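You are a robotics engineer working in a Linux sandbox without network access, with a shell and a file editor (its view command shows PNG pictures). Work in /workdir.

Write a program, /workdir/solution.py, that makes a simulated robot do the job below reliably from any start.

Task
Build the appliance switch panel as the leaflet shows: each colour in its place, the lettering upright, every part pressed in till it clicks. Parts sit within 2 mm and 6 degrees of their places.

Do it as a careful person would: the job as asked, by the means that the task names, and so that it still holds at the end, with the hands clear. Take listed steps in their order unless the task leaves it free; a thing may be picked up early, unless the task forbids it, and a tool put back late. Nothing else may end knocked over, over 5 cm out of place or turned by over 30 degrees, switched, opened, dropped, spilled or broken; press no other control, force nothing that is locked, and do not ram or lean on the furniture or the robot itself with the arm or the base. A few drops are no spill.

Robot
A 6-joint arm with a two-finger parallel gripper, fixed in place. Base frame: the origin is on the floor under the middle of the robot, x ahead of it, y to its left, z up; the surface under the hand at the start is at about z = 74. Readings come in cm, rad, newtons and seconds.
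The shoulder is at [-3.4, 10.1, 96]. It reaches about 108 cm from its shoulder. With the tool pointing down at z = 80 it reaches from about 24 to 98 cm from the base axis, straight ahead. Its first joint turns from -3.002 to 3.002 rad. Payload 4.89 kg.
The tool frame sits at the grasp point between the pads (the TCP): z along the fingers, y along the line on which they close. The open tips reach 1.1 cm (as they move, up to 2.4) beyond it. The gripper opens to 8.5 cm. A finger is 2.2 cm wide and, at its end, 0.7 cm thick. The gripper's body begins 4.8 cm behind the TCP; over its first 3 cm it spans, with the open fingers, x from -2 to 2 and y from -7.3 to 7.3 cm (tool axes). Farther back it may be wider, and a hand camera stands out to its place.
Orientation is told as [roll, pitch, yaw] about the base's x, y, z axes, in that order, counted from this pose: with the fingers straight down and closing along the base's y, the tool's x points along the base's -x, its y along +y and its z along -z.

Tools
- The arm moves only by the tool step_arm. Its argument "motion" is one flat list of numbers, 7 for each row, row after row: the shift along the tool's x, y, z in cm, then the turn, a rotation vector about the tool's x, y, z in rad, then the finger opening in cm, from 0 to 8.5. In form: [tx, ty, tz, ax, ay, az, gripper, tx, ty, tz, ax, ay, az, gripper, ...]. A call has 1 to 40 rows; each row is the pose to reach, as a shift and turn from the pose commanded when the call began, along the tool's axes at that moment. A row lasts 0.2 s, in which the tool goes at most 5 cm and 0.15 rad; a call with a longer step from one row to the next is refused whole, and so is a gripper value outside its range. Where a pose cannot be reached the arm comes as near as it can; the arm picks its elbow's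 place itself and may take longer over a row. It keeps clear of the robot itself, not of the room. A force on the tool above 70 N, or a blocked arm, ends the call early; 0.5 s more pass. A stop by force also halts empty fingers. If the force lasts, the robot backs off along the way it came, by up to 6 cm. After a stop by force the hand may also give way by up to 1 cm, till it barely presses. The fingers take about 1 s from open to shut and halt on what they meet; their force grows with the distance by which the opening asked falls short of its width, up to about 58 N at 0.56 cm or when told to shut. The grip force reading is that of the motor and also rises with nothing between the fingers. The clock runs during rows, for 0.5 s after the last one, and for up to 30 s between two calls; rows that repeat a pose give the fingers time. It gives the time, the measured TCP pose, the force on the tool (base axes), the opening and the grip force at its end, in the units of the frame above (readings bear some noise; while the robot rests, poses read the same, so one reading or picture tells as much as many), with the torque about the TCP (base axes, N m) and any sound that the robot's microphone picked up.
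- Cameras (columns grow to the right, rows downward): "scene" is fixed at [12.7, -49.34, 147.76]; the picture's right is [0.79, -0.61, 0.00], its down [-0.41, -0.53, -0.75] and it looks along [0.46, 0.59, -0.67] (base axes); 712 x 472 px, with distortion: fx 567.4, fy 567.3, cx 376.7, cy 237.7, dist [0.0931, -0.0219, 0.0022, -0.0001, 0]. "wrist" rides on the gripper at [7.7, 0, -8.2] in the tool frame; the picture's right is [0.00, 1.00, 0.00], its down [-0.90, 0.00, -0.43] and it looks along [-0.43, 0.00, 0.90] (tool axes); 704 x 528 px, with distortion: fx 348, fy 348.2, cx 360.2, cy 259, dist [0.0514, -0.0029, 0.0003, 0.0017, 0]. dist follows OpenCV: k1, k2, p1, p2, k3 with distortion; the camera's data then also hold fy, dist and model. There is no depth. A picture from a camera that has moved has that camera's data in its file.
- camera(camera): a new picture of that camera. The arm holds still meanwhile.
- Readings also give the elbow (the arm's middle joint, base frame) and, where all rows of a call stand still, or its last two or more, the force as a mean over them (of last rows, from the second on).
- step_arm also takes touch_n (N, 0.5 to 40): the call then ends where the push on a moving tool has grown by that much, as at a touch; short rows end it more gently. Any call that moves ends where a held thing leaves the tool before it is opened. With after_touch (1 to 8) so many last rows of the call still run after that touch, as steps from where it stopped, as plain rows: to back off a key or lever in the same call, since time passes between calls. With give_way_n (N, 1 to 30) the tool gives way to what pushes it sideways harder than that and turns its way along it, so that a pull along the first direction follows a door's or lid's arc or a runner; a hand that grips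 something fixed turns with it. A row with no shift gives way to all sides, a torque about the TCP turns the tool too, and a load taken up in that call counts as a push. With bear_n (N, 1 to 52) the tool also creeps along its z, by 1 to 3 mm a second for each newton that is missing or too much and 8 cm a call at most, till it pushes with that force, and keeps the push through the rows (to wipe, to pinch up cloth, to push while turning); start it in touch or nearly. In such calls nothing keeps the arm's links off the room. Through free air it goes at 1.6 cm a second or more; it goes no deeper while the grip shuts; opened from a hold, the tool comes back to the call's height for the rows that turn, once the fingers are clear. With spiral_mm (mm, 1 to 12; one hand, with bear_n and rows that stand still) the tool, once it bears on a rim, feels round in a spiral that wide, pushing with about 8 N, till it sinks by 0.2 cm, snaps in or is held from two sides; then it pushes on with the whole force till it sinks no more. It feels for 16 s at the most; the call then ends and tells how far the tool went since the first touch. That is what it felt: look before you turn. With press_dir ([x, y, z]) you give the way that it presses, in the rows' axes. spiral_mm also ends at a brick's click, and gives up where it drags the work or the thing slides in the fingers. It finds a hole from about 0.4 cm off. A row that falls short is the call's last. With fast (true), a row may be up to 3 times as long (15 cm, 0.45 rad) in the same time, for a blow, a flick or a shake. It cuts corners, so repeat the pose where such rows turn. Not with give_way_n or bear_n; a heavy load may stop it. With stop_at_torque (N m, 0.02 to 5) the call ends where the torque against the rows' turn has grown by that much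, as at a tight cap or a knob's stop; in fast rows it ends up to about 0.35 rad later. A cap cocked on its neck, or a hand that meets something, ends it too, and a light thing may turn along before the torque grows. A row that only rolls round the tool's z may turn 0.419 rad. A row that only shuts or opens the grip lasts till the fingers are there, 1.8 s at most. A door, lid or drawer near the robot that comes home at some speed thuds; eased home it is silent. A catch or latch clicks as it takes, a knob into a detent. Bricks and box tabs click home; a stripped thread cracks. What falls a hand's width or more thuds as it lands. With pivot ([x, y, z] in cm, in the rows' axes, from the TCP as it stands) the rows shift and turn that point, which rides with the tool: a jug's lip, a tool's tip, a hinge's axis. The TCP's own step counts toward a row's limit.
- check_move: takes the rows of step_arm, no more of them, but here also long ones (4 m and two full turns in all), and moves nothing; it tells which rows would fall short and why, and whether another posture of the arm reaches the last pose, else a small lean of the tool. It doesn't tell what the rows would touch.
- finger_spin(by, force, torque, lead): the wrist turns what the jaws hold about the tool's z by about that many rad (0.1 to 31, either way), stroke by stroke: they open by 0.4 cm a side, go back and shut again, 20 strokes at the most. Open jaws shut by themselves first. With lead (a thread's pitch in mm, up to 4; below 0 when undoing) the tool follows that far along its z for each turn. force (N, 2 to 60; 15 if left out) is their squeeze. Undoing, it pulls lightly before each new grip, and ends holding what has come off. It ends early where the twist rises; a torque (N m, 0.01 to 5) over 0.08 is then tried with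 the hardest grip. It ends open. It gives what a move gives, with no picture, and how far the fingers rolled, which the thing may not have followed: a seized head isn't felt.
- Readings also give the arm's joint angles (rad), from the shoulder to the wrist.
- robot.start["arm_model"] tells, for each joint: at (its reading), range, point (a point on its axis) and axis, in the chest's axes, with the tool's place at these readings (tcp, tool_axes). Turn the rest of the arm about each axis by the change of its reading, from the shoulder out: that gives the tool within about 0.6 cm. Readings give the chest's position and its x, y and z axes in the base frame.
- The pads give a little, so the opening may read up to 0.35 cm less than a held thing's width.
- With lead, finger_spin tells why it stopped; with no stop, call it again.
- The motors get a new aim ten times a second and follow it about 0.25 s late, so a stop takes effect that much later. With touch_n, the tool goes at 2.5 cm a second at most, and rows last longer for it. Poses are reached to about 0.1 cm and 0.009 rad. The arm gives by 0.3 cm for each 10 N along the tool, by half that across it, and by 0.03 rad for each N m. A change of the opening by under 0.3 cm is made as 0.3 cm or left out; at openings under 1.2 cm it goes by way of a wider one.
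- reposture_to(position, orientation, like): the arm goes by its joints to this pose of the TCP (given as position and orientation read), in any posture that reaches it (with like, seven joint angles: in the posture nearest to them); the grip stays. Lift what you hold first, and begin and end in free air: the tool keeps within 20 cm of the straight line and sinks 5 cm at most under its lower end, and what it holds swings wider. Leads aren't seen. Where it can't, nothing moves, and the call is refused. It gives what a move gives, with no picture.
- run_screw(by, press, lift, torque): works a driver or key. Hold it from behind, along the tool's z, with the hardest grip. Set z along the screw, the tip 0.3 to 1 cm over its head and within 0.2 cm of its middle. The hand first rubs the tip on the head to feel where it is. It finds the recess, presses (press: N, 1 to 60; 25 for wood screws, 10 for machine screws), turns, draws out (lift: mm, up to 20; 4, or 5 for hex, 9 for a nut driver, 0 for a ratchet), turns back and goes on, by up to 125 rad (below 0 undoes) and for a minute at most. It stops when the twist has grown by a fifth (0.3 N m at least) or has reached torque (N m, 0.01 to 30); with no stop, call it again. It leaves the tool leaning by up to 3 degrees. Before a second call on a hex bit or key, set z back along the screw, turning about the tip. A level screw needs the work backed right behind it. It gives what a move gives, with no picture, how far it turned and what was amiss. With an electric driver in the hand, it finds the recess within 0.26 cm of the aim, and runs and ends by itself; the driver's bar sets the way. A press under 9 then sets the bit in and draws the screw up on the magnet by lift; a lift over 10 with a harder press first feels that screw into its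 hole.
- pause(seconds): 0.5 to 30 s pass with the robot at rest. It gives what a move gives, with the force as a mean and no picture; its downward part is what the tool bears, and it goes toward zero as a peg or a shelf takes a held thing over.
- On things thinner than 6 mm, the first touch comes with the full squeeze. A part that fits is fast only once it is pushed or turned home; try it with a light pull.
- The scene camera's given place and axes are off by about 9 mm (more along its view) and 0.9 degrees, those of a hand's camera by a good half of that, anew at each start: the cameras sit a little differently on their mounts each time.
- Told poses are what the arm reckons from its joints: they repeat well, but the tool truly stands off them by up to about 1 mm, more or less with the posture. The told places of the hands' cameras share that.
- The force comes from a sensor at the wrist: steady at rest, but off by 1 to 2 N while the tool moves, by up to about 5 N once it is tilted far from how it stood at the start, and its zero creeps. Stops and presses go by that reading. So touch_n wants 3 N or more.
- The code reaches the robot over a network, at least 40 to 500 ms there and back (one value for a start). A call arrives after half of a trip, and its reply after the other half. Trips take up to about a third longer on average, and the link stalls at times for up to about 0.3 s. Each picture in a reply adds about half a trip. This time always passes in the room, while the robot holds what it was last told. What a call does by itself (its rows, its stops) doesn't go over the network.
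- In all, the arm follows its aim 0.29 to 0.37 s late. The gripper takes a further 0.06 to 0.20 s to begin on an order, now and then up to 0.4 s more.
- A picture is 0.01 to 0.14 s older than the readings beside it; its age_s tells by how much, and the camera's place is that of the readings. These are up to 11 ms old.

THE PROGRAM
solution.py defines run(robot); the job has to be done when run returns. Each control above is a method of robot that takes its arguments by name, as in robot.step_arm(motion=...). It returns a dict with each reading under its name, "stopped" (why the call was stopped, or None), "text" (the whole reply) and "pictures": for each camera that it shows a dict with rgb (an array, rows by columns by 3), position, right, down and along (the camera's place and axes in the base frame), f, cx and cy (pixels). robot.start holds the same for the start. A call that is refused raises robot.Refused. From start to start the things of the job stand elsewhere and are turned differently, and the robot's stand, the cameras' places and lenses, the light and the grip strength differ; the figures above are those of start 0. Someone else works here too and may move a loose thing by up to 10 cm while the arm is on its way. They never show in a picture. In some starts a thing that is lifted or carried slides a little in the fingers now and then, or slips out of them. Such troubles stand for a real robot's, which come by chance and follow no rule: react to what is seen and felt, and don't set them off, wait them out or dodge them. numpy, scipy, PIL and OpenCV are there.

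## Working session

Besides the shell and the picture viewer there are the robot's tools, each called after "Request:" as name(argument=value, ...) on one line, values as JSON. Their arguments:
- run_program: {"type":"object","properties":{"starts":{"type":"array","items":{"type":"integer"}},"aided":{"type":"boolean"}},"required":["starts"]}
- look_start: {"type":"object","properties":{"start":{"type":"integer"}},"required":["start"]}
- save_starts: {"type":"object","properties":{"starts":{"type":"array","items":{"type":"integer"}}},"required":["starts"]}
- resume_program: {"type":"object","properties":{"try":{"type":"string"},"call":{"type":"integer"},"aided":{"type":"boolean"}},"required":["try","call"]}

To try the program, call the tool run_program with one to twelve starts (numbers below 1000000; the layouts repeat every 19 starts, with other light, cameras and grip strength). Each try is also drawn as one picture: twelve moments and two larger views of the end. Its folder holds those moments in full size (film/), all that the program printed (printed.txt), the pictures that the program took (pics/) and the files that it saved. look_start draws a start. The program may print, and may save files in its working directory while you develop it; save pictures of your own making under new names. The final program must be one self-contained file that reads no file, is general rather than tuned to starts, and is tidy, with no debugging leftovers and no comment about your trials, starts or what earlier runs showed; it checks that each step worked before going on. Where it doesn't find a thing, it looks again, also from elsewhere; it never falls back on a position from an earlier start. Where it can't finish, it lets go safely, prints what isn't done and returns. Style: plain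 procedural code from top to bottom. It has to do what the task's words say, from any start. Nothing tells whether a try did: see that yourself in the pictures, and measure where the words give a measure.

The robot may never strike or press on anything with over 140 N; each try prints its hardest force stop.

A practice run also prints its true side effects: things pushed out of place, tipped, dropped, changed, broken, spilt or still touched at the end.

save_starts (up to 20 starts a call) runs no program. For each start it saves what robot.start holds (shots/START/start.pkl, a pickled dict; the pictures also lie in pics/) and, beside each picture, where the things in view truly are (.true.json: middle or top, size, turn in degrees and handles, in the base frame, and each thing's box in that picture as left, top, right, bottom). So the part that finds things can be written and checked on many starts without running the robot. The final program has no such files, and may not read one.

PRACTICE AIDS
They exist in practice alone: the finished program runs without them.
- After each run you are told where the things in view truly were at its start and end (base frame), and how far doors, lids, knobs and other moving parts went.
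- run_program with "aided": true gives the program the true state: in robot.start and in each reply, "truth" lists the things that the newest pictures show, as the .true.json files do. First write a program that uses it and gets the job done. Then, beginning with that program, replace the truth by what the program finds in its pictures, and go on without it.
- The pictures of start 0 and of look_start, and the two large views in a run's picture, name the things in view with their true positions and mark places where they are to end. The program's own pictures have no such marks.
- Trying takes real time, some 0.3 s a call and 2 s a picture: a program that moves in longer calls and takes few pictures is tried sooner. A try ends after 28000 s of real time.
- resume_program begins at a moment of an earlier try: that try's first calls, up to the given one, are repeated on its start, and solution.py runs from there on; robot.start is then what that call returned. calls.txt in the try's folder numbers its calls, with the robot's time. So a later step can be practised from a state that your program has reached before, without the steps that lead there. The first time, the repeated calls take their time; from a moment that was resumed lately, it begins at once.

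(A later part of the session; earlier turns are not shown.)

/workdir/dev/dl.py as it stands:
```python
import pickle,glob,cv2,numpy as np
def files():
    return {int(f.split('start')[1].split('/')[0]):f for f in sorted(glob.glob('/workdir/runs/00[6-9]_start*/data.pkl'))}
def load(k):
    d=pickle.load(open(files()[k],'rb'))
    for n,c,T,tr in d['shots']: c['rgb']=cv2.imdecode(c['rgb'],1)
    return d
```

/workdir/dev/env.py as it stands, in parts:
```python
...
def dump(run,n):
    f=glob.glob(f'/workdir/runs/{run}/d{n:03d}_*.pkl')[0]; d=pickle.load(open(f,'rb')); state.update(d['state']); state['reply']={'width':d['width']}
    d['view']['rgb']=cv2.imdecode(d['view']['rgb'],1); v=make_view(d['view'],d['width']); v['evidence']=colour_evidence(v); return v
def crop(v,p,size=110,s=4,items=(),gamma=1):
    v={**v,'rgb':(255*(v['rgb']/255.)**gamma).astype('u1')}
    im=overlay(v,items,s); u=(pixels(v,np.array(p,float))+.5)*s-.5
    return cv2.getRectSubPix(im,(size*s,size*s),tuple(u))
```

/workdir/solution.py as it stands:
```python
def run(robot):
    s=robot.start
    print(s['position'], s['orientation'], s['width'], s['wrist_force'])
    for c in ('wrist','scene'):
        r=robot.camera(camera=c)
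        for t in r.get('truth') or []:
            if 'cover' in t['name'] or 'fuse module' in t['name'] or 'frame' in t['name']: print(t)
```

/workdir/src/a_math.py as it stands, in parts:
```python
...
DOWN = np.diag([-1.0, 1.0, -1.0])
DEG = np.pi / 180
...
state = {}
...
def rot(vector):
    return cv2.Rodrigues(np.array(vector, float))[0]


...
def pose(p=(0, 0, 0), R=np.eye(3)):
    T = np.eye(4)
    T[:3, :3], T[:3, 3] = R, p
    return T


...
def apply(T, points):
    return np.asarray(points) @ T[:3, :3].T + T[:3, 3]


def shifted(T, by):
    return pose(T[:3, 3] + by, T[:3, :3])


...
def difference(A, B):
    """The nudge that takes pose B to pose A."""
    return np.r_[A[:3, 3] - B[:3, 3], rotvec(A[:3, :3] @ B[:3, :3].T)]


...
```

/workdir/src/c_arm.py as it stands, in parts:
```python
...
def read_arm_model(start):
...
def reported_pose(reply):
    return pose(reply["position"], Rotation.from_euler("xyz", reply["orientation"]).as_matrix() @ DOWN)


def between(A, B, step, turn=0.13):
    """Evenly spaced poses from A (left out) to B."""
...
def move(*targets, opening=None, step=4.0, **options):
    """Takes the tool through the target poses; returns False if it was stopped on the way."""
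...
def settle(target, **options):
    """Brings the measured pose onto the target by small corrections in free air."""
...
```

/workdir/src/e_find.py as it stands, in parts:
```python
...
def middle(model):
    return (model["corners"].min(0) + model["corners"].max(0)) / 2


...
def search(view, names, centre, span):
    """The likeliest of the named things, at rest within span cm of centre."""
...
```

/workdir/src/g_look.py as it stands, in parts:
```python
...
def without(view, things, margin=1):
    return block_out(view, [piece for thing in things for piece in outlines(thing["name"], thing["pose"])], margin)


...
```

```bash
cd /workdir && grep -v '^\.$' runs/011_start20/printed.txt | grep -A28 'STEP neutral' | cut -c1-200;  grep -v '^\.$' runs/011_start24/printed.txt | grep -A60 'STEP knob' | cut -c1-220
```

```text
[188 p21] STEP neutral block
[193 p22]  locate neutral block [-14.43  10.35   0.01] up [ 0. -0.  1.] match 1.00 sight 1.00 [] pics 1
[210 p22]     move None stopped in row 2: the held thing left the tool; the commanded pose is now the measured one F [-0.4, -1.3, -0.3] w 0.0 [-14.44  10.37   7.04]
[210 p22]  STUCK stopped in row 2: the held thing left the tool; the commanded pose is now the measured one ['fit_part', 'fetch', 'pick', 'rise', 'go']
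[210 p22]  pick neutral block [  0.  -0. -55.] w 0.00/1.20 open 2.6 False
[210 p22]  RECOVER held neutral block 0.0 [-14.44  10.37   7.04]
[216 p23]  locate neutral block [-13.02  11.36   0.61] up [1. 0. 0.] match 1.00 sight 1.00 [] pics 1
[230 p23]  pick neutral block [  0.  -0. -56.] w 1.40/1.40 open 2.8 True
[235 p23]    touch [ 0.01  0.05  0.32 -0.15  0.07  0.27] F [-0.5, -0.2, 0.7]
[243 p24]  locate neutral block [-14.9   15.03   0.01] up [0. 0. 1.] match 0.81 sight 1.00 [] pics 1
[260 p24]  pick neutral block [  0.  -0. 110.] w 1.40/1.20 open 2.6 False
[262 p25]   held [ 0.27 -0.02 -0.44 -0.03 -1.53 -0.5 ] match 0.59 [(array([-0.29,  0.02,  0.57]), 90.0, 90)]
[262 p25]  STUCK it has slid in the fingers ['run', 'fit_part', 'insert', 'line_up']
[262 p25]  RECOVER held neutral block 1.4 [ 3.01 -2.79  7.04]
[270 p25]    touch [-0.03 -0.07  0.79  0.15  0.03  0.11] F [-0.6, -0.9, 1.1]
[277 p26]  locate neutral block [  0.01 -20.72   0.01] up [0. 0. 1.] match 0.75 sight 1.00 [] pics 1
[294 p26]  pick neutral block [  0.  -0. -90.] w 1.40/1.20 open 2.6 False
[296 p27]   held [-0.13  0.12 -0.04 -0.03 18.52  0.35] match 0.73 [(array([ 0.28, -0.09,  0.07]), 90.0, 90)]
[296 p27]  STUCK it has slid in the fingers ['run', 'fit_part', 'insert', 'line_up']
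[296 p27]  RECOVER held neutral block 1.4 [ 3.05 -2.8   7.13]
[304 p27]    touch [ 0.1  -0.03  0.98  0.05  0.12  0.09] F [-0.3, -1.1, 1.6]
[312 p28]  locate neutral block [  0.1  -20.84   0.01] up [0. 0. 1.] match 0.75 sight 1.00 [] pics 1
[328 p28]  pick neutral block [ 0. -0. 71.] w 1.40/1.20 open 2.6 False
[331 p29]   held [ 0.29 -0.02 -0.36 -0.03 -0.77 -0.57] match 0.55 [(array([-0.23,  0.01,  0.51]), 90.0, 89)]
[331 p29]  STUCK it has slid in the fingers ['run', 'fit_part', 'insert', 'line_up']
[331 p29]  RECOVER held neutral block 1.4 [ 2.97 -2.7   7.05]
[338 p29]    touch [ 0.04 -0.06  0.69 -0.03  0.09  0.35] F [-0.1, -0.4, 0.6]
[346 p30]  locate neutral block [  0.11 -20.76   0.01] up [ 0. -0.  1.] match 0.75 sight 1.00 [] pics 1
[363 p30]  pick neutral block [ -0.  -0. -90.] w 1.40/1.20 open 2.6 False
[1246 p56] STEP knob
[1250 p57]  locate knob [14.13  8.23 -0.  ] up [ 0. -0.  1.] match 0.93 sight 1.00 [] pics 1
[1269 p57]  pick knob [-0. -0. 10.] w 2.08/2.10 open 3.5 False
[1273 p58]   held [-0.08 -0.1   0.02  0.01 -0.33 -0.  ] match 0.65 [(array([-0.02,  0.06,  3.96]), -90.0, 0)]
[1273 p58]   panel [0.04 0.06 0.  ] lean [-0.4  0.1 90.1]
[1284 p58]    touch [ 0.04  0.04  0.87  0.22 -0.05 -0.23] F [0.0, 0.8, 0.7]
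[1287 p59]   held [-0.    0.01  0.    0.01  0.   -0.  ] match 0.84 [(array([-0.13, -0.07,  4.06]), -90.0, 0)]
[1287 p59]   panel [0.02 0.04 0.01] lean [-0.4  0.1 90.2]
[1298 p59]    touch [-0.08 -0.05  0.99  0.08 -0.23  0.24] F [-0.2, 0.1, 0.7]
[1305 p59]     move None stopped in row 2: it sank and bears again, or is held from two sides; the commanded pose is now the measured one F [-0.4, 0.9, 2.5] w 2.08 [-3.03  3.8   9.85]
[1313 p59]   push [((0.18),[-0.4,0.9,2.5]),((0.16),10.1),((0.15),17.0),((0.13),24.2),((0.04),30.9),((0.04),1.3)] click [0.12 0.08] [-0.6, 0.4, 1.3]
[1316 p59] STEP knob
[1321 p60]  locate knob [10.51 18.09 -0.  ] up [ 0. -0.  1.] match 0.93 sight 1.00 [] pics 1
[1339 p60]  pick knob [-0. -0. 21.] w 2.03/2.10 open 3.5 False
[1343 p61]   held [ 0.22 -0.15 -0.48  0.01 -0.66  0.  ] match 0.35 [(array([-0.25,  0.22,  0.43]), 54.0, 1)]
[1343 p61]  STUCK it has slid in the fingers ['run', 'fit_part', 'insert', 'line_up']
[1343 p61]  RECOVER held knob 2.03 [-3.14  1.28 12.01]
[1352 p61]    touch [ 0.03 -0.05  0.75 -0.03 -0.18 -0.1 ] F [-0.9, 0.5, 1.2]
[1360 p62]  locate knob [-24.1   21.17  -0.  ] up [-0.  0.  1.] match 0.91 sight 1.00 [] pics 1
[1372 p62]  pick knob [-0. -0. 33.] w 2.08/2.10 open 3.5 False
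[1376 p63]   held [-0.09 -0.08  0.06 -0.01 -0.52 -0.  ] match 0.66 [(array([ 0.05,  0.1 , -0.1 ]), 111.0, 0)]
[1376 p63]   panel [0.03 0.04 0.03] lean [-0.6  0.  90.1]
[1387 p63]    touch [ 0.07  0.06  0.77  0.2  -0.09 -0.24] F [-0.9, 1.4, 1.4]
[1390 p64]   held [-0. -0.  0.  0. -0. -0.] match 0.85 [(array([ 0.11,  0.16, -0.12]), 111.0, 0)]
[1390 p64]   panel [0.04 0.05 0.01] lean [-0.6  0.  90.2]
[1401 p64]    touch [ 0.03  0.04  0.82 -0.3  -0.44  0.24] F [-0.2, 0.4, 0.8]
[1406 p64]     move None stopped in row 2: it sank and bears again, or is held from two sides; the commanded pose is now the measured one F [-0.7, 0.4, 2.0] w 2.08 [-3.08  1.33  9.81]
[1413 p64]   push [((0.15),[-0.7,0.4,2.0]),((0.14),10.2),((0.13),17.1),((0.1),24.3),((-0.0),31.1),((-0.0),1.3)] click [0.08 0.11] [-0.8, 0.1, 1.3]
[1416 p64] STEP carrier
[1421 p65]  locate carrier [ 2.62 18.97 -0.  ] up [-0.  0.  1.] match 0.73 sight 1.00 [] pics 1
[1441 p65]  pick carrier [  0.   0. -68.] w 2.40/2.38 open 3.8 False
[1445 p66]   held [-0.2  -0.05  0.35 -0.01 -0.8   0.17] match 0.54 [(array([ 0.32, -0.08, -0.36]), -90.0, 0)]
[1445 p66]  STUCK it has slid in the fingers ['run', 'fit_part', 'insert', 'line_up']
[1445 p66]  RECOVER held carrier 2.4 [-3.14 -3.69 12.63]
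[1462 p67]  locate carrier [-17.93 -20.87  -0.  ] up [-0.  0.  1.] match 0.69 sight 1.00 [] pics 1
[1481 p67]  pick carrier [  0.   0. -89.] w 2.40/2.38 open 3.8 False
[1484 p68]   held [ 0.06 -0.01  0.03 -0.02 -0.07  0.  ] match 0.78 [(array([ 0.  , -0.14, -0.05]), -90.0, 0)]
[1484 p68]   panel [0.02 0.   0.02] lean [  0.   -0.  -89.7]
[1496 p68]    touch [ 0.02 -0.04  0.82 -0.15 -0.1   0.12] F [-1.1, 0.1, 2.6]
[1503 p68]   push [((0.84),[-1.1,0.1,2.6]),((0.77),8.6),((0.61),14.6),((0.55),19.2),((0.08),16.6),((0.08),1.2)] click [ 0.02 -0.04] [-0.2, 0.0, 1.2]

[1511 p68] END calls 659 real 968 cpu 43 None
```

```bash
cd /workdir && cat > /tmp/a.py <<'E'
exec(open('/workdir/dev/env.py').read())
ims=[]
for run,n,p in(('011_start20',22,(-14.43,10.35)),('011_start20',23,(-13.02,11.36)),('011_start20',24,(-14.9,15.03)),('011_start20',26,(0,-20.7)),('011_start20',28,(0,-20.7))):
    v=dump(run,n); c=state['box'][:3,3]+[*p,0.7]
    ims.append(crop(v,c,90,3))
    v=without(v,state['fixed'])
    old=RESTS['neutral block']
    for r in old:
        RESTS['neutral block']=[r]
        t=search(v,['neutral block'],c,1.5); print(n,t['pose'][2,:3].round(1),'match %.2f rank %.1f merit %.2f'%(t['match'],t['rank'],t['merit']))
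    RESTS['neutral block']=old
cv2.imwrite('/tmp/m.png',np.hstack(ims))
E
python /tmp/a.py
```

```text
22 [ 0. -0.  1.] match 1.00 rank 33.3 merit 2.60
22 [ 1.  0. -0.] match 0.77 rank 27.3 merit 2.20
23 [ 0. -0.  1.] match 0.50 rank 35.1 merit 3.49
23 [1. 0. 0.] match 1.00 rank 47.9 merit 3.27
24 [0. 0. 1.] match 0.80 rank 39.5 merit 3.44
24 [1. 0. 0.] match 0.66 rank 36.8 merit 3.14
26 [0. 0. 1.] match 0.75 rank 36.5 merit 3.24
26 [1. 0. 0.] match 1.00 rank 41.8 merit 2.95
28 [-0. -0.  1.] match 0.75 rank 37.5 merit 3.35
28 [ 1.  0. -0.] match 0.69 rank 37.3 merit 3.13
```

View /tmp/m.png

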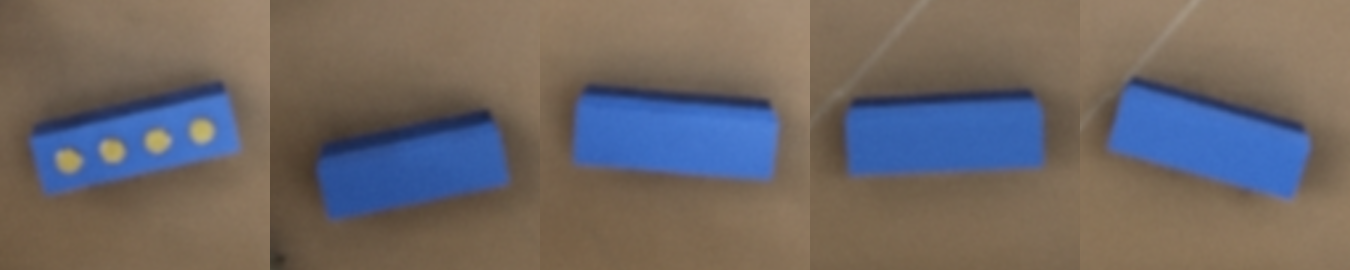

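```bash
cd /workdir && cat > /tmp/a.py <<'E'
exec(open('/workdir/dev/env.py').read())
import re
rows=[]
for name in ('knob','grommet','carrier','earth block'):
    ims=[]
    for s in (21,22,23,24,25):
        L=[l for l in open(f'/workdir/runs/011_start{s}/printed.txt') if 'locate '+name in l][:1]
        if not L: ims.append(np.zeros((240,240,3),'u1')); continue
        l=L[0]; n=int(re.search(r'p(\d+)',l)[1]); p=[float(x) for x in re.search(name+r' \[(.*?)\]',l)[1].split()]
        v=dump(f'011_start{s}',n); ims.append(crop(v,state['box'][:3,3]+[p[0],p[1],1],80,3,gamma=0.7))
    rows.append(np.hstack(ims))
cv2.imwrite('/tmp/m.png',np.vstack(rows))
E
python /tmp/a.py
```

```text
(no output)
```

View /tmp/m.png

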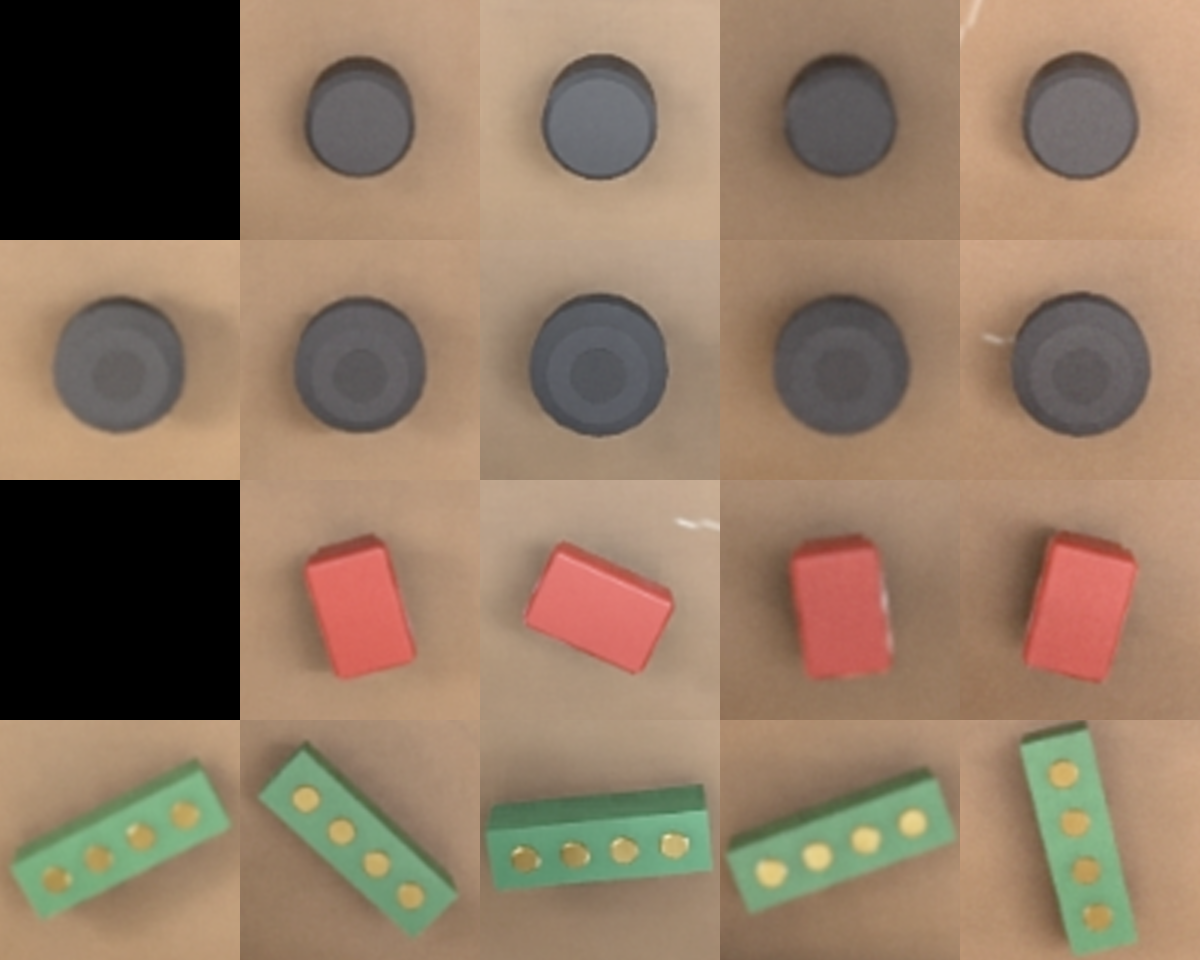

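```bash
cd /workdir && cat > /tmp/a.py <<'E'
exec(open('/workdir/dev/env.py').read())
rows=[]
for L in ((('24',19),('24',61),('24',66),('25',49)),(('21',46),('24',28),('24',58),('22',22))):
    ims=[]
    for s,n in L:
        v=dump(f'011_start{s}',n); h=state['held']
        if not h: v=dump(f'011_start{s}',n+1); h=state['held']
        T=v['tool']@h['pose']
        ims.append(crop(v,apply(T,middle(SHAPES[h['name']])),170,2,[(SHAPES[h['name']],T)],gamma=0.7))
    rows.append(np.hstack(ims))
cv2.imwrite('/tmp/m.png',np.vstack(rows))
E
python /tmp/a.py
```

```text
Traceback (most recent call last):
  File "/tmp/a.py", line 8, in <module>
    T=v['tool']@h['pose']
                ~^^^^^^^^
TypeError: 'NoneType' object is not subscriptable
```

View /tmp/m.png

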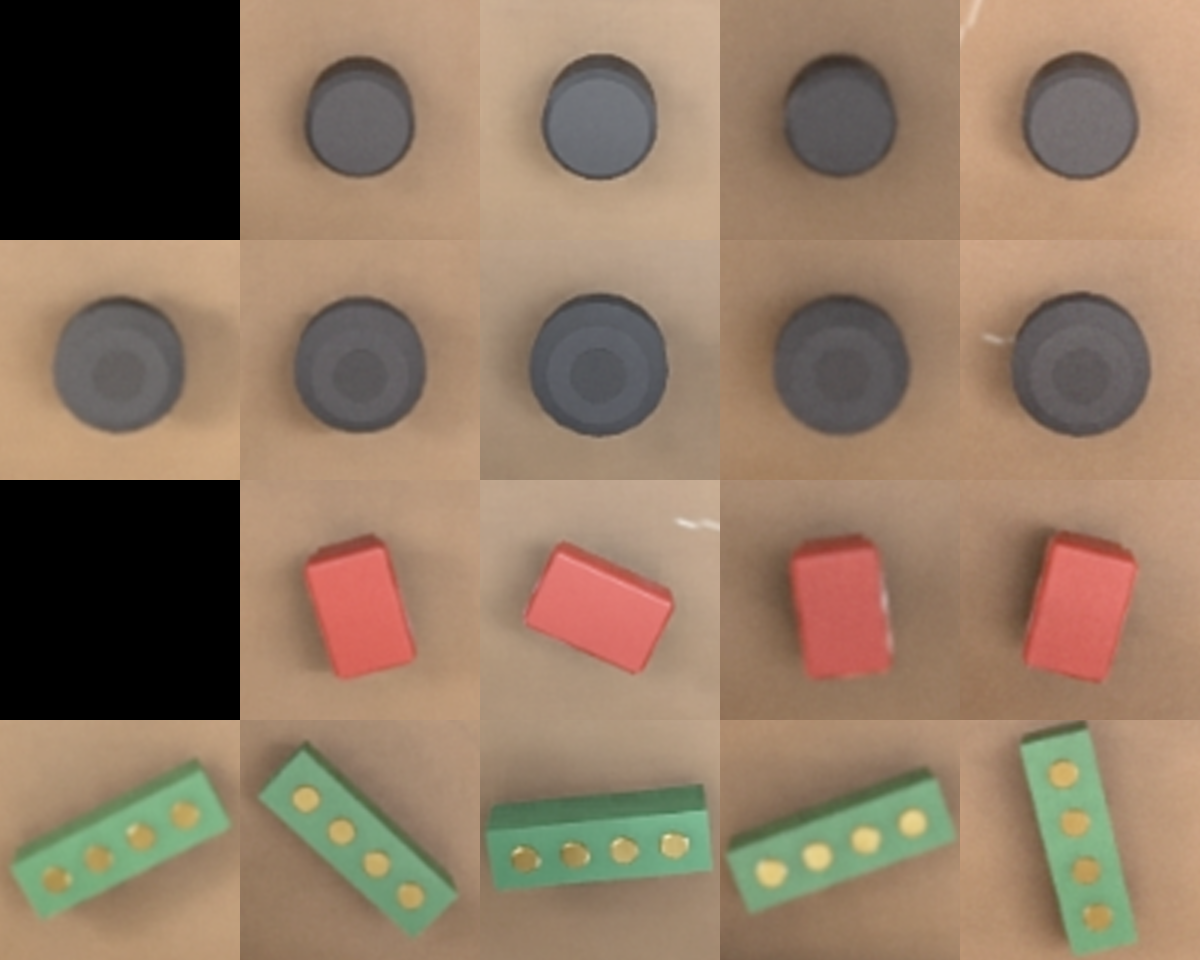

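```bash
cd /workdir && sed -i "s/('22',22)/('22',62)/" /tmp/a.py && python /tmp/a.py
```

```text
(no output)
```

View /tmp/m.png

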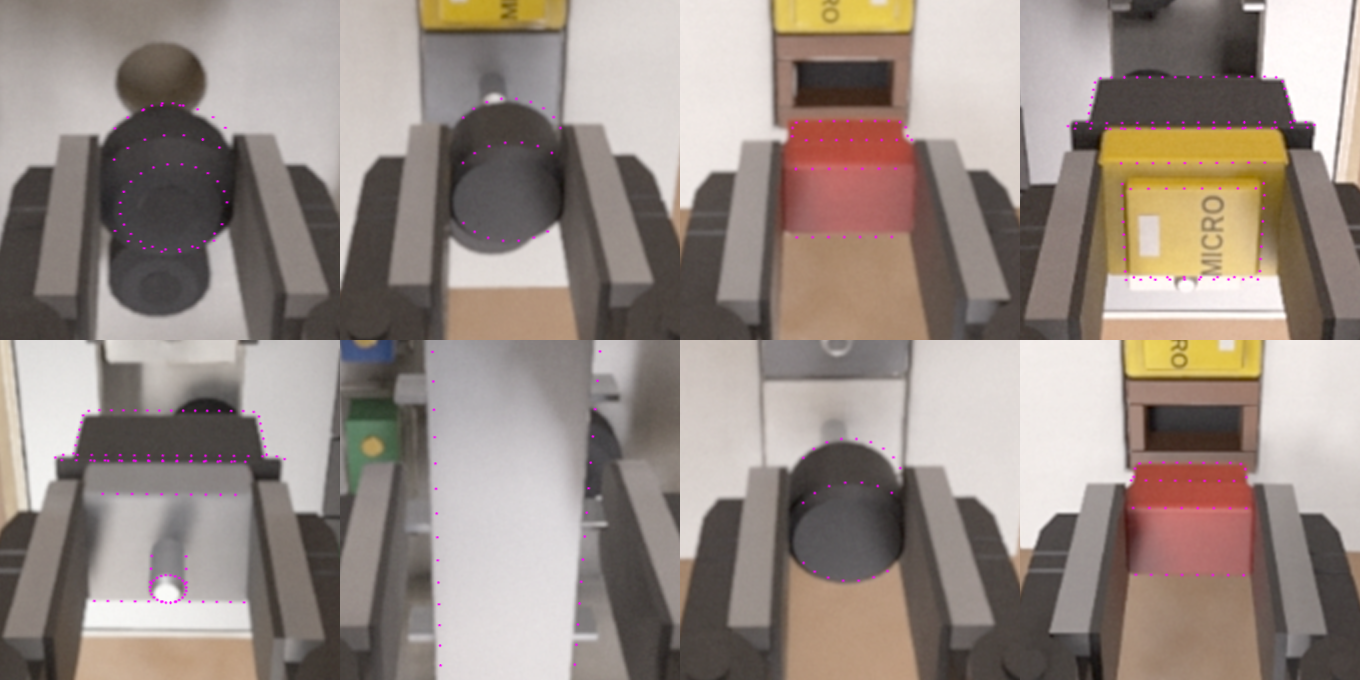

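```bash
cd /workdir && for s in 21 22 23 24 25; do python - $s <<'E'
import sys,re,numpy as np
np.set_printoptions(precision=2,suppress=True,linewidth=200)
s=sys.argv[1]; L=open(f'/workdir/runs/011_start{s}/printed.txt').read().split('\n')
num=lambda t:[float(x) for x in re.findall(r'-?\d+\.?\d*',t)]
print([l for l in L if ' box ' in l][0])
H=[];P=[]
for a,b in zip(L,L[1:]):
    if '  held' in a and 'panel' in b:
        h=num(a.split('held')[1]); p=num(b.split('panel')[1]); H.append(h[:3]); P.append(p[:3]+[p[5]])
H=np.array(H);P=np.array(P)
print('  held med',np.median(H,0),'panel +90',np.median(P[P[:,3]>45,:3],0),(P[:,3]>45).sum(),'-90',np.median(P[P[:,3]<-45,:3],0),(P[:,3]<-45).sum())
E
done
```

```text
[28 p7] box [57.53 10.97 73.98] [ 0.08 -0.48 -0.12 -0.05 -0.18 -0.36]
  held med [-0.03 -0.02  0.02] panel +90 [0.   0.01 0.02] 6 -90 [0.   0.01 0.01] 8
[26 p7] box [72.49 11.13 73.94] [-0.01 -0.1  -0.08  0.33 -0.26 -0.1 ]
  held med [0.01 0.   0.01] panel +90 [0.   0.01 0.03] 10 -90 [0.02 0.01 0.02] 12
[27 p7] box [67.46 11.02 73.96] [ 0.72  0.11  0.52  0.02 -0.2   0.41]
  held med [-0.01  0.01  0.01] panel +90 [0.01 0.   0.03] 10 -90 [0.   0.01 0.04] 8
[32 p7] box [67.56  0.94 74.  ] [-0.83 -0.11  0.38  0.61  0.78  0.17]
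[29 p7] box [57.51  5.93 74.  ] [-0.42 -0.12  0.72  0.1  -0.09  0.34]
  held med [-0.01  0.01  0.  ] panel +90 [0.   0.01 0.  ] 13 -90 [0.03 0.01 0.01] 8Traceback (most recent call last):
  File "<stdin>", line 9, in <module>
IndexError: list index out of range
```

```bash
cd /workdir && grep -E '  held|  panel|  push' runs/011_start24/printed.txt | sed 's/push \[.*\] \(click\|NOCLICK\)/push \1/' | cut -c1-120 | head -70
```

```text
[102 p17]   held [-0.04 -0.1  -0.02  0.02  0.89  0.  ] match 0.46 [(array([-0.04,  0.07,  0.06]), 5.0, 0)]
[102 p17]   panel [ 0.04  0.05 -0.01] lean [ 0.9  0.1 90.2]
[120 p17]   push click [0.07 0.01] [2.3, 1.9, -0.2]
[150 p19]   held [-0.01 -0.02 -0.   -0.03  0.01 -0.  ] match 0.30 [(array([-0.07,  0.04,  0.01]), -15.0, 1)]
[191 p21]   held [-0.02 -0.05 -0.   -0.1   0.01 -0.  ] match 0.56 [(array([ 0.03, -0.1 ,  0.05]), -93.0, 0)]
[191 p21]   panel [-0.03  0.04  0.01] lean [ -0.1   0.1 -89.9]
[208 p21]   push click [0.   0.01] [-0.3, 0.1, 0.9]
[238 p23]   held [ 0.02 -0.1  -0.06  0.02  0.04 -0.45] match 0.85 [(array([ 0.01, -0.02,  0.1 ]), -90.0, 1)]
[238 p23]   panel [-0.03  0.04 -0.03] lean [ -0.1  -0.  -90.3]
[254 p23]   push click [-0.06  0.04] [-0.5, 0.2, 0.4]
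[322 p26]   held [-0.05 -0.05 -0.01 -0.05 -0.   -0.51] match 0.76 [(array([ 0.06,  0.03, -0.02]), 91.0, 1)]
[322 p26]   panel [0.03 0.08 0.01] lean [-0.1 -0.  89.7]
[340 p26]   push click [0.05 0.01] [-0.2, 0.4, 0.4]
[370 p28]   held [-0.13 -0.08 -0.02 -0.16  0.4  -0.24] match 0.75 [(array([0.01, 0.12, 0.07]), -89.0, 0)]
[370 p28]   panel [0.04 0.03 0.05] lean [ 0.3 -0.1 89.9]
[391 p28]   push NOCLICK [0.09 0.05] [-0.4, -0.1, 0.7]
[416 p28]   push click [0.06 0.15] [-0.9, 0.4, 2.9]
[482 p31]   held [ 0.01 -0.06  0.03  0.04 -0.13  0.05] match 0.61 [(array([ 0.02, -0.06,  0.02]), -90.0, 0)]
[482 p31]   panel [-0.03  0.03  0.  ] lean [  0.1  -0.1 -89.8]
[497 p32]   held [-0.01 -0.02  0.01 -0.02 -0.16  0.15] match 0.64 [(array([ 0.05, -0.07, -0.06]), -90.0, 0)]
[497 p32]   panel [-0.02  0.    0.  ] lean [  0.2  -0.1 -89.7]
[518 p32]   push click [-0.   0.1] [-0.6, 0.5, 0.5]
[589 p35]   held [-0.1  -0.06  0.01  0.07 -0.01 -0.2 ] match 0.59 [(array([ 0.04, -0.11, -0.01]), -90.0, 1)]
[589 p35]   panel [0.01 0.01 0.01] lean [ -0.   -0.1 -90.1]
[611 p35]   push click [-0.02  0.06] [-2.8, 3.0, 0.7]
[670 p38]   held [-0.02 -0.06  0.02  0.04 -0.07 -0.1 ] match 0.54 [(array([ 0.03, -0.06, -0.03]), -90.0, 0)]
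[670 p38]   panel [-0.02  0.04 -0.02] lean [  0.   -0.1 -89.9]
[693 p38]   push click [-0.02  0.02] [0.8, -2.1, 0.3]
[766 p41]   held [ 0.08 -0.08  0.05 -0.08  0.04  0.1 ] match 0.63 [(array([ 0.03,  0.14, -0.08]), -90.0, 1)]
[766 p41]   panel [0.01 0.03 0.01] lean [-0.  -0.1 90.2]
[789 p41]   push click [0.11 0.01] [3.5, -0.3, -0.2]
[860 p44]   held [-0.1  -0.07  0.02 -0.03 -0.1  -0.19] match 0.67 [(array([ 0.  , -0.09,  0.04]), -90.0, 1)]
[860 p44]   panel [-0.01  0.02  0.04] lean [  0.1   0.  -90. ]
[883 p44]   push click [0.  0.1] [-1.8, 3.4, 1.9]
[987 p48]   held [ 0.   -0.08  0.05 -0.08 -0.09 -0.2 ] match 0.60 [(array([-0.02,  0.13, -0.08]), -90.0, 0)]
[987 p48]   panel [0.03 0.01 0.02] lean [-0.2  0.  90. ]
[1008 p48]   push click [0.1  0.08] [2.1, 1.8, 0.4]
[1074 p51]   held [-0.03 -0.07  0.02  0.05 -0.07 -0.15] match 0.61 [(array([ 0.04, -0.09,  0.02]), -90.0, 1)]
[1074 p51]   panel [0.   0.02 0.01] lean [ -0.  -0. -90.]
[1095 p51]   push click [0. 0.] [-1.2, 0.5, -2.2]
[1161 p54]   held [ 0.06 -0.06  0.04  0.05 -0.11 -0.29] match 0.65 [(array([ 0.01, -0.03,  0.03]), -90.0, 0)]
[1161 p54]   panel [-0.01  0.05  0.03] lean [  0.1  -0.  -90.2]
[1182 p54]   push click [-0.01 -0.01] [1.1, -2.5, -2.3]
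[1214 p56]   held [ 0.05 -0.07  0.01 -0.03 -0.34  0.01] match 0.96 [(array([-0.02, -0.07,  0.02]), -90.0, 0)]
[1214 p56]   panel [0.02 0.01 0.01] lean [  0.3   0.  -89.8]
[1245 p56]   push click [-0.09  0.33] [-0.5, 0.3, 0.8]
[1273 p58]   held [-0.08 -0.1   0.02  0.01 -0.33 -0.  ] match 0.65 [(array([-0.02,  0.06,  3.96]), -90.0, 0)]
[1273 p58]   panel [0.04 0.06 0.  ] lean [-0.4  0.1 90.1]
[1287 p59]   held [-0.    0.01  0.    0.01  0.   -0.  ] match 0.84 [(array([-0.13, -0.07,  4.06]), -90.0, 0)]
[1287 p59]   panel [0.02 0.04 0.01] lean [-0.4  0.1 90.2]
[1313 p59]   push click [0.12 0.08] [-0.6, 0.4, 1.3]
[1343 p61]   held [ 0.22 -0.15 -0.48  0.01 -0.66  0.  ] match 0.35 [(array([-0.25,  0.22,  0.43]), 54.0, 1)]
[1376 p63]   held [-0.09 -0.08  0.06 -0.01 -0.52 -0.  ] match 0.66 [(array([ 0.05,  0.1 , -0.1 ]), 111.0, 0)]
[1376 p63]   panel [0.03 0.04 0.03] lean [-0.6  0.  90.1]
[1390 p64]   held [-0. -0.  0.  0. -0. -0.] match 0.85 [(array([ 0.11,  0.16, -0.12]), 111.0, 0)]
[1390 p64]   panel [0.04 0.05 0.01] lean [-0.6  0.  90.2]
[1413 p64]   push click [0.08 0.11] [-0.8, 0.1, 1.3]
[1445 p66]   held [-0.2  -0.05  0.35 -0.01 -0.8   0.17] match 0.54 [(array([ 0.32, -0.08, -0.36]), -90.0, 0)]
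[1484 p68]   held [ 0.06 -0.01  0.03 -0.02 -0.07  0.  ] match 0.78 [(array([ 0.  , -0.14, -0.05]), -90.0, 0)]
[1484 p68]   panel [0.02 0.   0.02] lean [  0.   -0.  -89.7]
[1503 p68]   push click [ 0.02 -0.04] [-0.2, 0.0, 1.2]
```

```bash
cd /workdir && cat src/a_math.py src/c_arm.py > solution.py && cat >> solution.py <<'E'
def run(robot):
    np.set_printoptions(precision=2, suppress=True, linewidth=200)
    tool = reported_pose(robot.start)
    state.update(robot=robot, reply=robot.start, tool=tool, aim=tool, opening=3, heard="")
    read_arm_model(robot.start)
    rng=np.random.default_rng(0); out={}
    for i in range(6):
      for mode in ('settle','stages','stagesplain','stagesfine'):
        G=pose([60+rng.uniform(-5,10),10+rng.uniform(-5,5),95],rot(Z*(90*DEG*(-1)**i))@DOWN)
        state['aim']=state['tool']; move(shifted(G,3*Z),shifted(G,3*Z))
        E=[]
        def down(T,fine,**k):
            move(*between(state['aim'],T,fine),T,**k); E.append(difference(state['tool'],T)[:3])
        if mode=='settle':
            down(shifted(G,0.35*Z),0.5,touch_n=5); settle(shifted(G,0.35*Z),touch_n=5); E.append(difference(state['tool'],shifted(G,0.35*Z))[:3]); down(G,0.15,touch_n=5)
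        else:
            k={} if mode=='stagesplain' else dict(touch_n=5)
            for h in ((0.9,0.6,0.3,0) if mode!='stagesfine' else (0.6,0.3,0.15,0)):
                state['aim']=state['tool']; down(shifted(G,h*Z),0.5 if h>0.7 else 0.15,**k)
        out.setdefault(mode,[]).append(E)
    for m,E in out.items(): print(m, 'rms lateral per stage', np.sqrt((np.array(E)[...,:2]**2).sum(-1).mean(0)), 'z', np.array(E)[...,2].mean(0)); print(np.array(E)[:3,:,:2].reshape(3,-1))
E
```

```text
(no output)
```

Request:
run_program(starts=[21,24], aided=true)

```text
start 21: the program ran to its end; ended at 231 s after 132 calls; force stops 0; side effects: none; picture: runs/013_start21/film.png
truly, at the start (base frame, cm): cable grommet middle [57.9, 27.5, 75.0], turned 39.0 degrees; cable grommet middle [42.0, 4.3, 75.0], turned 37.0 degrees; earth terminal block middle [71.0, 23.8, 74.7], turned 134.0 degrees; neutral terminal block middle [74.0, 36.5, 74.7], turned -31.0 degrees; grid frame middle [56.5, 41.0, 75.6], turned -90.0 degrees; oven switch module middle [52.4, -10.1, 75.2], turned -9.0 degrees; hob switch module middle [41.3, -3.6, 75.2], turned 11.0 degrees; fridge switch module middle [75.6, -25.4, 75.2], turned 1.0 degrees; dishwasher switch module middle [73.1, 12.2, 75.2], turned -37.0 degrees; dimmer module middle [47.3, -27.3, 75.2], turned -119.0 degrees; fan module middle [72.4, 1.2, 75.2], turned 125.0 degrees; microwave switch module middle [61.5, -15.0, 75.2], turned 167.0 degrees; fuse module middle [39.3, 11.7, 75.2], turned 19.0 degrees; cover plate middle [73.5, -12.0, 75.6], turned -90.0 degrees; fuse carrier middle [70.9, 40.8, 74.9], turned -65.0 degrees; control knob middle [71.0, 56.6, 74.7], turned 72.0 degrees
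truly, at the end (base frame, cm): cable grommet middle [57.9, 27.5, 75.0], turned 39.0 degrees; cable grommet middle [42.0, 4.3, 75.0], turned 37.0 degrees; earth terminal block middle [71.0, 23.8, 74.7], turned 134.0 degrees; neutral terminal block middle [74.0, 36.5, 74.7], turned -31.0 degrees; grid frame middle [56.5, 41.0, 75.6], turned -90.0 degrees; oven switch module middle [52.4, -10.1, 75.2], turned -9.0 degrees; hob switch module middle [41.3, -3.6, 75.2], turned 11.0 degrees; fridge switch module middle [75.6, -25.4, 75.2], turned 1.0 degrees; dishwasher switch module middle [73.1, 12.2, 75.2], turned -37.0 degrees; dimmer module middle [47.3, -27.3, 75.2], turned -119.0 degrees; fan module middle [72.4, 1.2, 75.2], turned 125.0 degrees; microwave switch module middle [61.5, -15.0, 75.2], turned 167.0 degrees; fuse module middle [39.3, 11.7, 75.2], turned 19.0 degrees; cover plate middle [73.5, -12.0, 75.6], turned -90.0 degrees; fuse carrier middle [70.9, 40.8, 74.9], turned -65.0 degrees; control knob middle [71.0, 56.6, 74.7], turned 72.0 degrees
settle rms lateral per stage [0.06 0.05 0.05] z [ 0.   -0.   -0.03]
[[ 0.02 -0.06  0.04  0.01  0.03  0.  ]
 [ 0.04  0.01  0.03  0.01 -0.    0.03]
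 [-0.02  0.07  0.01 -0.05 -0.01 -0.02]]
stages rms lateral per stage [0.05 0.04 0.08 0.07] z [-0.01 -0.01  0.02  0.01]
[[ 0.03  0.01  0.03 -0.01  0.03 -0.01 -0.05 -0.04]
 [ 0.04  0.1   0.04 -0.05 -0.04  0.04  0.02 -0.04]
 [-0.02  0.03  0.05 -0.01 -0.03 -0.11 -0.02  0.03]]
stagesplain rms lateral per stage [0.05 0.05 0.07 0.07] z [-0.    0.02 -0.02  0.02]
[[ 0.07 -0.04  0.    0.02  0.01  0.02 -0.05 -0.05]
 [-0.04  0.    0.05  0.06 -0.03 -0.03 -0.04 -0.03]
 [ 0.06  0.01 -0.   -0.06 -0.1  -0.    0.06 -0.01]]
stagesfine rms lateral per stage [0.05 0.05 0.06 0.06] z [ 0.01 -0.01  0.02 -0.01]
[[-0.05  0.06  0.03 -0.01  0.03 -0.   -0.07 -0.02]
 [ 0.02 -0.02  0.01 -0.02 -0.   -0.04  0.02 -0.02]
 [ 0.02 -0.04  0.02 -0.02 -0.05  0.08  0.04 -0.01]]

start 24: the program ran to its end; ended at 277 s after 132 calls; force stops 0; side effects: none; picture: runs/013_start24/film.png
truly, at the start (base frame, cm): cable grommet middle [86.0, 39.0, 75.0], turned -94.0 degrees; cable grommet middle [45.8, 1.6, 75.0], turned -81.0 degrees; earth terminal block middle [55.1, 7.8, 74.7], turned -63.0 degrees; neutral terminal block middle [93.3, 36.4, 74.7], turned 4.0 degrees; grid frame middle [66.5, 31.0, 75.6], turned -90.0 degrees; oven switch module middle [81.9, -36.7, 75.2], turned -62.0 degrees; hob switch module middle [63.3, -18.0, 75.2], turned 25.0 degrees; fridge switch module middle [71.6, -27.9, 75.2], turned -49.0 degrees; dishwasher switch module middle [43.5, -24.4, 75.2], turned 48.0 degrees; dimmer module middle [63.9, -39.8, 75.2], turned 7.0 degrees; fan module middle [73.5, -42.1, 75.2], turned 119.0 degrees; microwave switch module middle [57.8, -32.6, 75.2], turned -11.0 degrees; fuse module middle [55.4, -17.1, 75.2], turned -75.0 degrees; cover plate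 middle [83.5, -22.0, 75.6], turned -90.0 degrees; fuse carrier middle [70.2, 19.9, 74.9], turned -69.0 degrees; control knob middle [78.0, 19.1, 74.7], turned -15.0 degrees
truly, at the end (base frame, cm): cable grommet middle [45.8, 1.6, 75.0], turned -81.0 degrees; earth terminal block middle [55.1, 7.8, 74.7], turned -63.0 degrees; neutral terminal block middle [93.3, 36.4, 74.7], turned 4.0 degrees; grid frame middle [66.5, 31.0, 75.6], turned -90.0 degrees; oven switch module middle [81.9, -36.7, 75.2], turned -62.0 degrees; hob switch module middle [63.3, -18.0, 75.2], turned 25.0 degrees; fridge switch module middle [71.6, -27.9, 75.2], turned -49.0 degrees; dishwasher switch module middle [43.5, -24.4, 75.2], turned 48.0 degrees; dimmer module middle [63.9, -39.8, 75.2], turned 7.0 degrees; fan module middle [73.5, -42.1, 75.2], turned 119.0 degrees; microwave switch module middle [57.8, -32.6, 75.2], turned -11.0 degrees; fuse module middle [55.4, -17.1, 75.2], turned -75.0 degrees; cover plate middle [83.5, -22.0, 75.6], turned -90.0 degrees; fuse carrier middle [70.2, 19.9, 74.9], turned -69.0 degrees; control knob middle [78.0, 19.1, 74.7], turned -15.0 degrees; control knob middle [81.6, 9.2, 74.7], turned -110.0 degrees
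settle rms lateral per stage [0.05 0.07 0.08] z [ 0.01 -0.   -0.02]
[[-0.02 -0.02 -0.06  0.06 -0.09  0.07]
 [-0.07 -0.03 -0.01 -0.07 -0.07 -0.  ]
 [ 0.    0.04  0.06 -0.01  0.05 -0.  ]]
stages rms lateral per stage [0.04 0.07 0.04 0.07] z [ 0.    0.04 -0.03  0.02]
[[-0.03 -0.02 -0.03 -0.02  0.01  0.01  0.02  0.03]
 [-0.01  0.04 -0.07 -0.03  0.05 -0.01  0.05 -0.01]
 [ 0.04  0.04 -0.1   0.    0.05 -0.04  0.    0.06]]
stagesplain rms lateral per stage [0.05 0.04 0.05 0.05] z [-0.    0.02 -0.02  0.  ]
[[-0.02 -0.05 -0.04 -0.04  0.01  0.08 -0.03 -0.01]
 [ 0.03 -0.06 -0.    0.04 -0.    0.04 -0.02 -0.01]
 [ 0.03 -0.    0.02 -0.01  0.02 -0.01 -0.03 -0.04]]
stagesfine rms lateral per stage [0.05 0.05 0.06 0.05] z [ 0.    0.02 -0.01 -0.  ]
[[ 0.   -0.    0.01 -0.    0.03  0.03  0.    0.05]
 [ 0.01  0.03  0.01  0.02  0.01  0.04 -0.01 -0.12]
 [-0.02  0.03  0.06 -0.05  0.01  0.05  0.01  0.01]]
```

```bash
cd /workdir && cat src/a_math.py src/c_arm.py > solution.py && cat >> solution.py <<'E'
def run(robot):
    np.set_printoptions(precision=2, suppress=True, linewidth=200)
    tool = reported_pose(robot.start)
    state.update(robot=robot, reply=robot.start, tool=tool, aim=tool, opening=3, heard="")
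    read_arm_model(robot.start)
    def pr(n,E): print(n,'\n',(np.array(E).T*100).round().astype(int))
    for i in range(2):
        G=pose([60+5*i,10,95],rot(Z*(90*DEG*(-1)**i))@DOWN)
        move(shifted(G,3*Z),shifted(G,3*Z)); E=[]
        for h in np.arange(2.8,0,-0.2): move(shifted(G,h*Z),shifted(G,h*Z),touch_n=5); E.append(difference(state['tool'],state['aim'])[:3])
        pr('down',E); E=[]
        for h in range(6): move(state['aim']); E.append(difference(state['tool'],state['aim'])[:3])
        pr('still',E); E=[]
        for h in range(10): move(shifted(G,X*0.05*h)); E.append(difference(state['tool'],state['aim'])[:3])
        pr('side',E)
E
```

```text
(no output)
```

Request:
run_program(starts=[24], aided=true)

```text
start 24: the program ran to its end; ended at 92 s after 62 calls; force stops 0; side effects: none; picture: runs/014_start24/film.png
truly, at the start (base frame, cm): cable grommet middle [86.0, 39.0, 75.0], turned -94.0 degrees; cable grommet middle [45.8, 1.6, 75.0], turned -81.0 degrees; earth terminal block middle [55.1, 7.8, 74.7], turned -63.0 degrees; neutral terminal block middle [93.3, 36.4, 74.7], turned 4.0 degrees; grid frame middle [66.5, 31.0, 75.6], turned -90.0 degrees; oven switch module middle [81.9, -36.7, 75.2], turned -62.0 degrees; hob switch module middle [63.3, -18.0, 75.2], turned 25.0 degrees; fridge switch module middle [71.6, -27.9, 75.2], turned -49.0 degrees; dishwasher switch module middle [43.5, -24.4, 75.2], turned 48.0 degrees; dimmer module middle [63.9, -39.8, 75.2], turned 7.0 degrees; fan module middle [73.5, -42.1, 75.2], turned 119.0 degrees; microwave switch module middle [57.8, -32.6, 75.2], turned -11.0 degrees; fuse module middle [55.4, -17.1, 75.2], turned -75.0 degrees; cover plate middle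 [83.5, -22.0, 75.6], turned -90.0 degrees; fuse carrier middle [70.2, 19.9, 74.9], turned -69.0 degrees; control knob middle [78.0, 19.1, 74.7], turned -15.0 degrees
truly, at the end (base frame, cm): cable grommet middle [45.8, 1.6, 75.0], turned -81.0 degrees; earth terminal block middle [55.1, 7.8, 74.7], turned -63.0 degrees; grid frame middle [66.5, 31.0, 75.6], turned -90.0 degrees; oven switch module middle [81.9, -36.7, 75.2], turned -62.0 degrees; hob switch module middle [63.3, -18.0, 75.2], turned 25.0 degrees; fridge switch module middle [71.6, -27.9, 75.2], turned -49.0 degrees; dishwasher switch module middle [43.5, -24.4, 75.2], turned 48.0 degrees; dimmer module middle [63.9, -39.8, 75.2], turned 7.0 degrees; fan module middle [73.5, -42.1, 75.2], turned 119.0 degrees; microwave switch module middle [57.8, -32.6, 75.2], turned -11.0 degrees; fuse module middle [55.4, -17.1, 75.2], turned -75.0 degrees; cover plate middle [83.5, -22.0, 75.6], turned -90.0 degrees; fuse carrier middle [70.2, 19.9, 74.9], turned -69.0 degrees; control knob middle [78.0, 19.1, 74.7], turned -15.0 degrees; control knob middle [81.6, 9.2, 74.7], turned -110.0 degrees; leaflet middle [100.2, 9.9, 87.3], turned -94.0 degrees
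down 
 [[-1  2  2  1  0  0  0  3  1  0  1  2  1  2]
 [ 3  3  3  3  2  4  3  5  3  3  4  2  3  2]
 [ 0 -2 -1 -1 -2  0  0  0 -1 -3 -2 -2 -3 -1]]
still 
 [[ 2  2  1  2  1  2]
 [ 2  2  2  2  2  2]
 [ 0 -1 -1  0 -1  0]]
side 
 [[ 1 -4 -3 -1 -5  0 -6  1 -5 -1]
 [ 3  3 -5  2  2 -2 -1 -2 -1  5]
 [-1 -1 -3 -3 -3 -3 -2 -3 -2 -1]]
down 
 [[ 2  1  1 -1  1  3  2  0  2  2  1 -1  2  0]
 [ 3  0  1  1  3  2  3  3  3  2  4  4  6  3]
 [-4 -5  0 -1 -2  1  0 -2 -1  0  0  0  0 -3]]
still 
 [[ 0  0  0  0  0  0]
 [ 3  3  3  3  3  3]
 [-2 -2 -2 -2 -2 -2]]
side 
 [[ 1  1 -5 -1 -6 -1  1  5  0 -5]
 [ 3 -2  0 -4 -3  3 -5  3  3  3]
 [-1  0  1  1  2  5  2  2  1  1]]
```

```bash
cd /workdir && cat src/a_math.py src/c_arm.py > solution.py && cat >> solution.py <<'E'
def run(robot):
    np.set_printoptions(precision=2, suppress=True, linewidth=200)
    tool = reported_pose(robot.start)
    state.update(robot=robot, reply=robot.start, tool=tool, aim=tool, opening=3, heard="")
    read_arm_model(robot.start)
    def pr(n,E): print(n,'\n',(np.array(E).T*[[100],[100],[100],[1000],[1000],[1000]]).round().astype(int))
    rng=np.random.default_rng(0); A=[];B=[]
    for i in range(22):
        G=pose([rng.uniform(45,72),rng.uniform(-30,35),98],rot(Z*(rng.uniform(-90,90)*DEG))@DOWN)
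        move(shifted(G,3*Z),shifted(G,3*Z)); A.append(difference(state['tool'],state['aim']))
        move(*between(state['aim'],G,0.4),G,touch_n=5); B.append(difference(state['tool'],state['aim']))
    pr('hover',A); pr('down',B)
E
```

```text
(no output)
```

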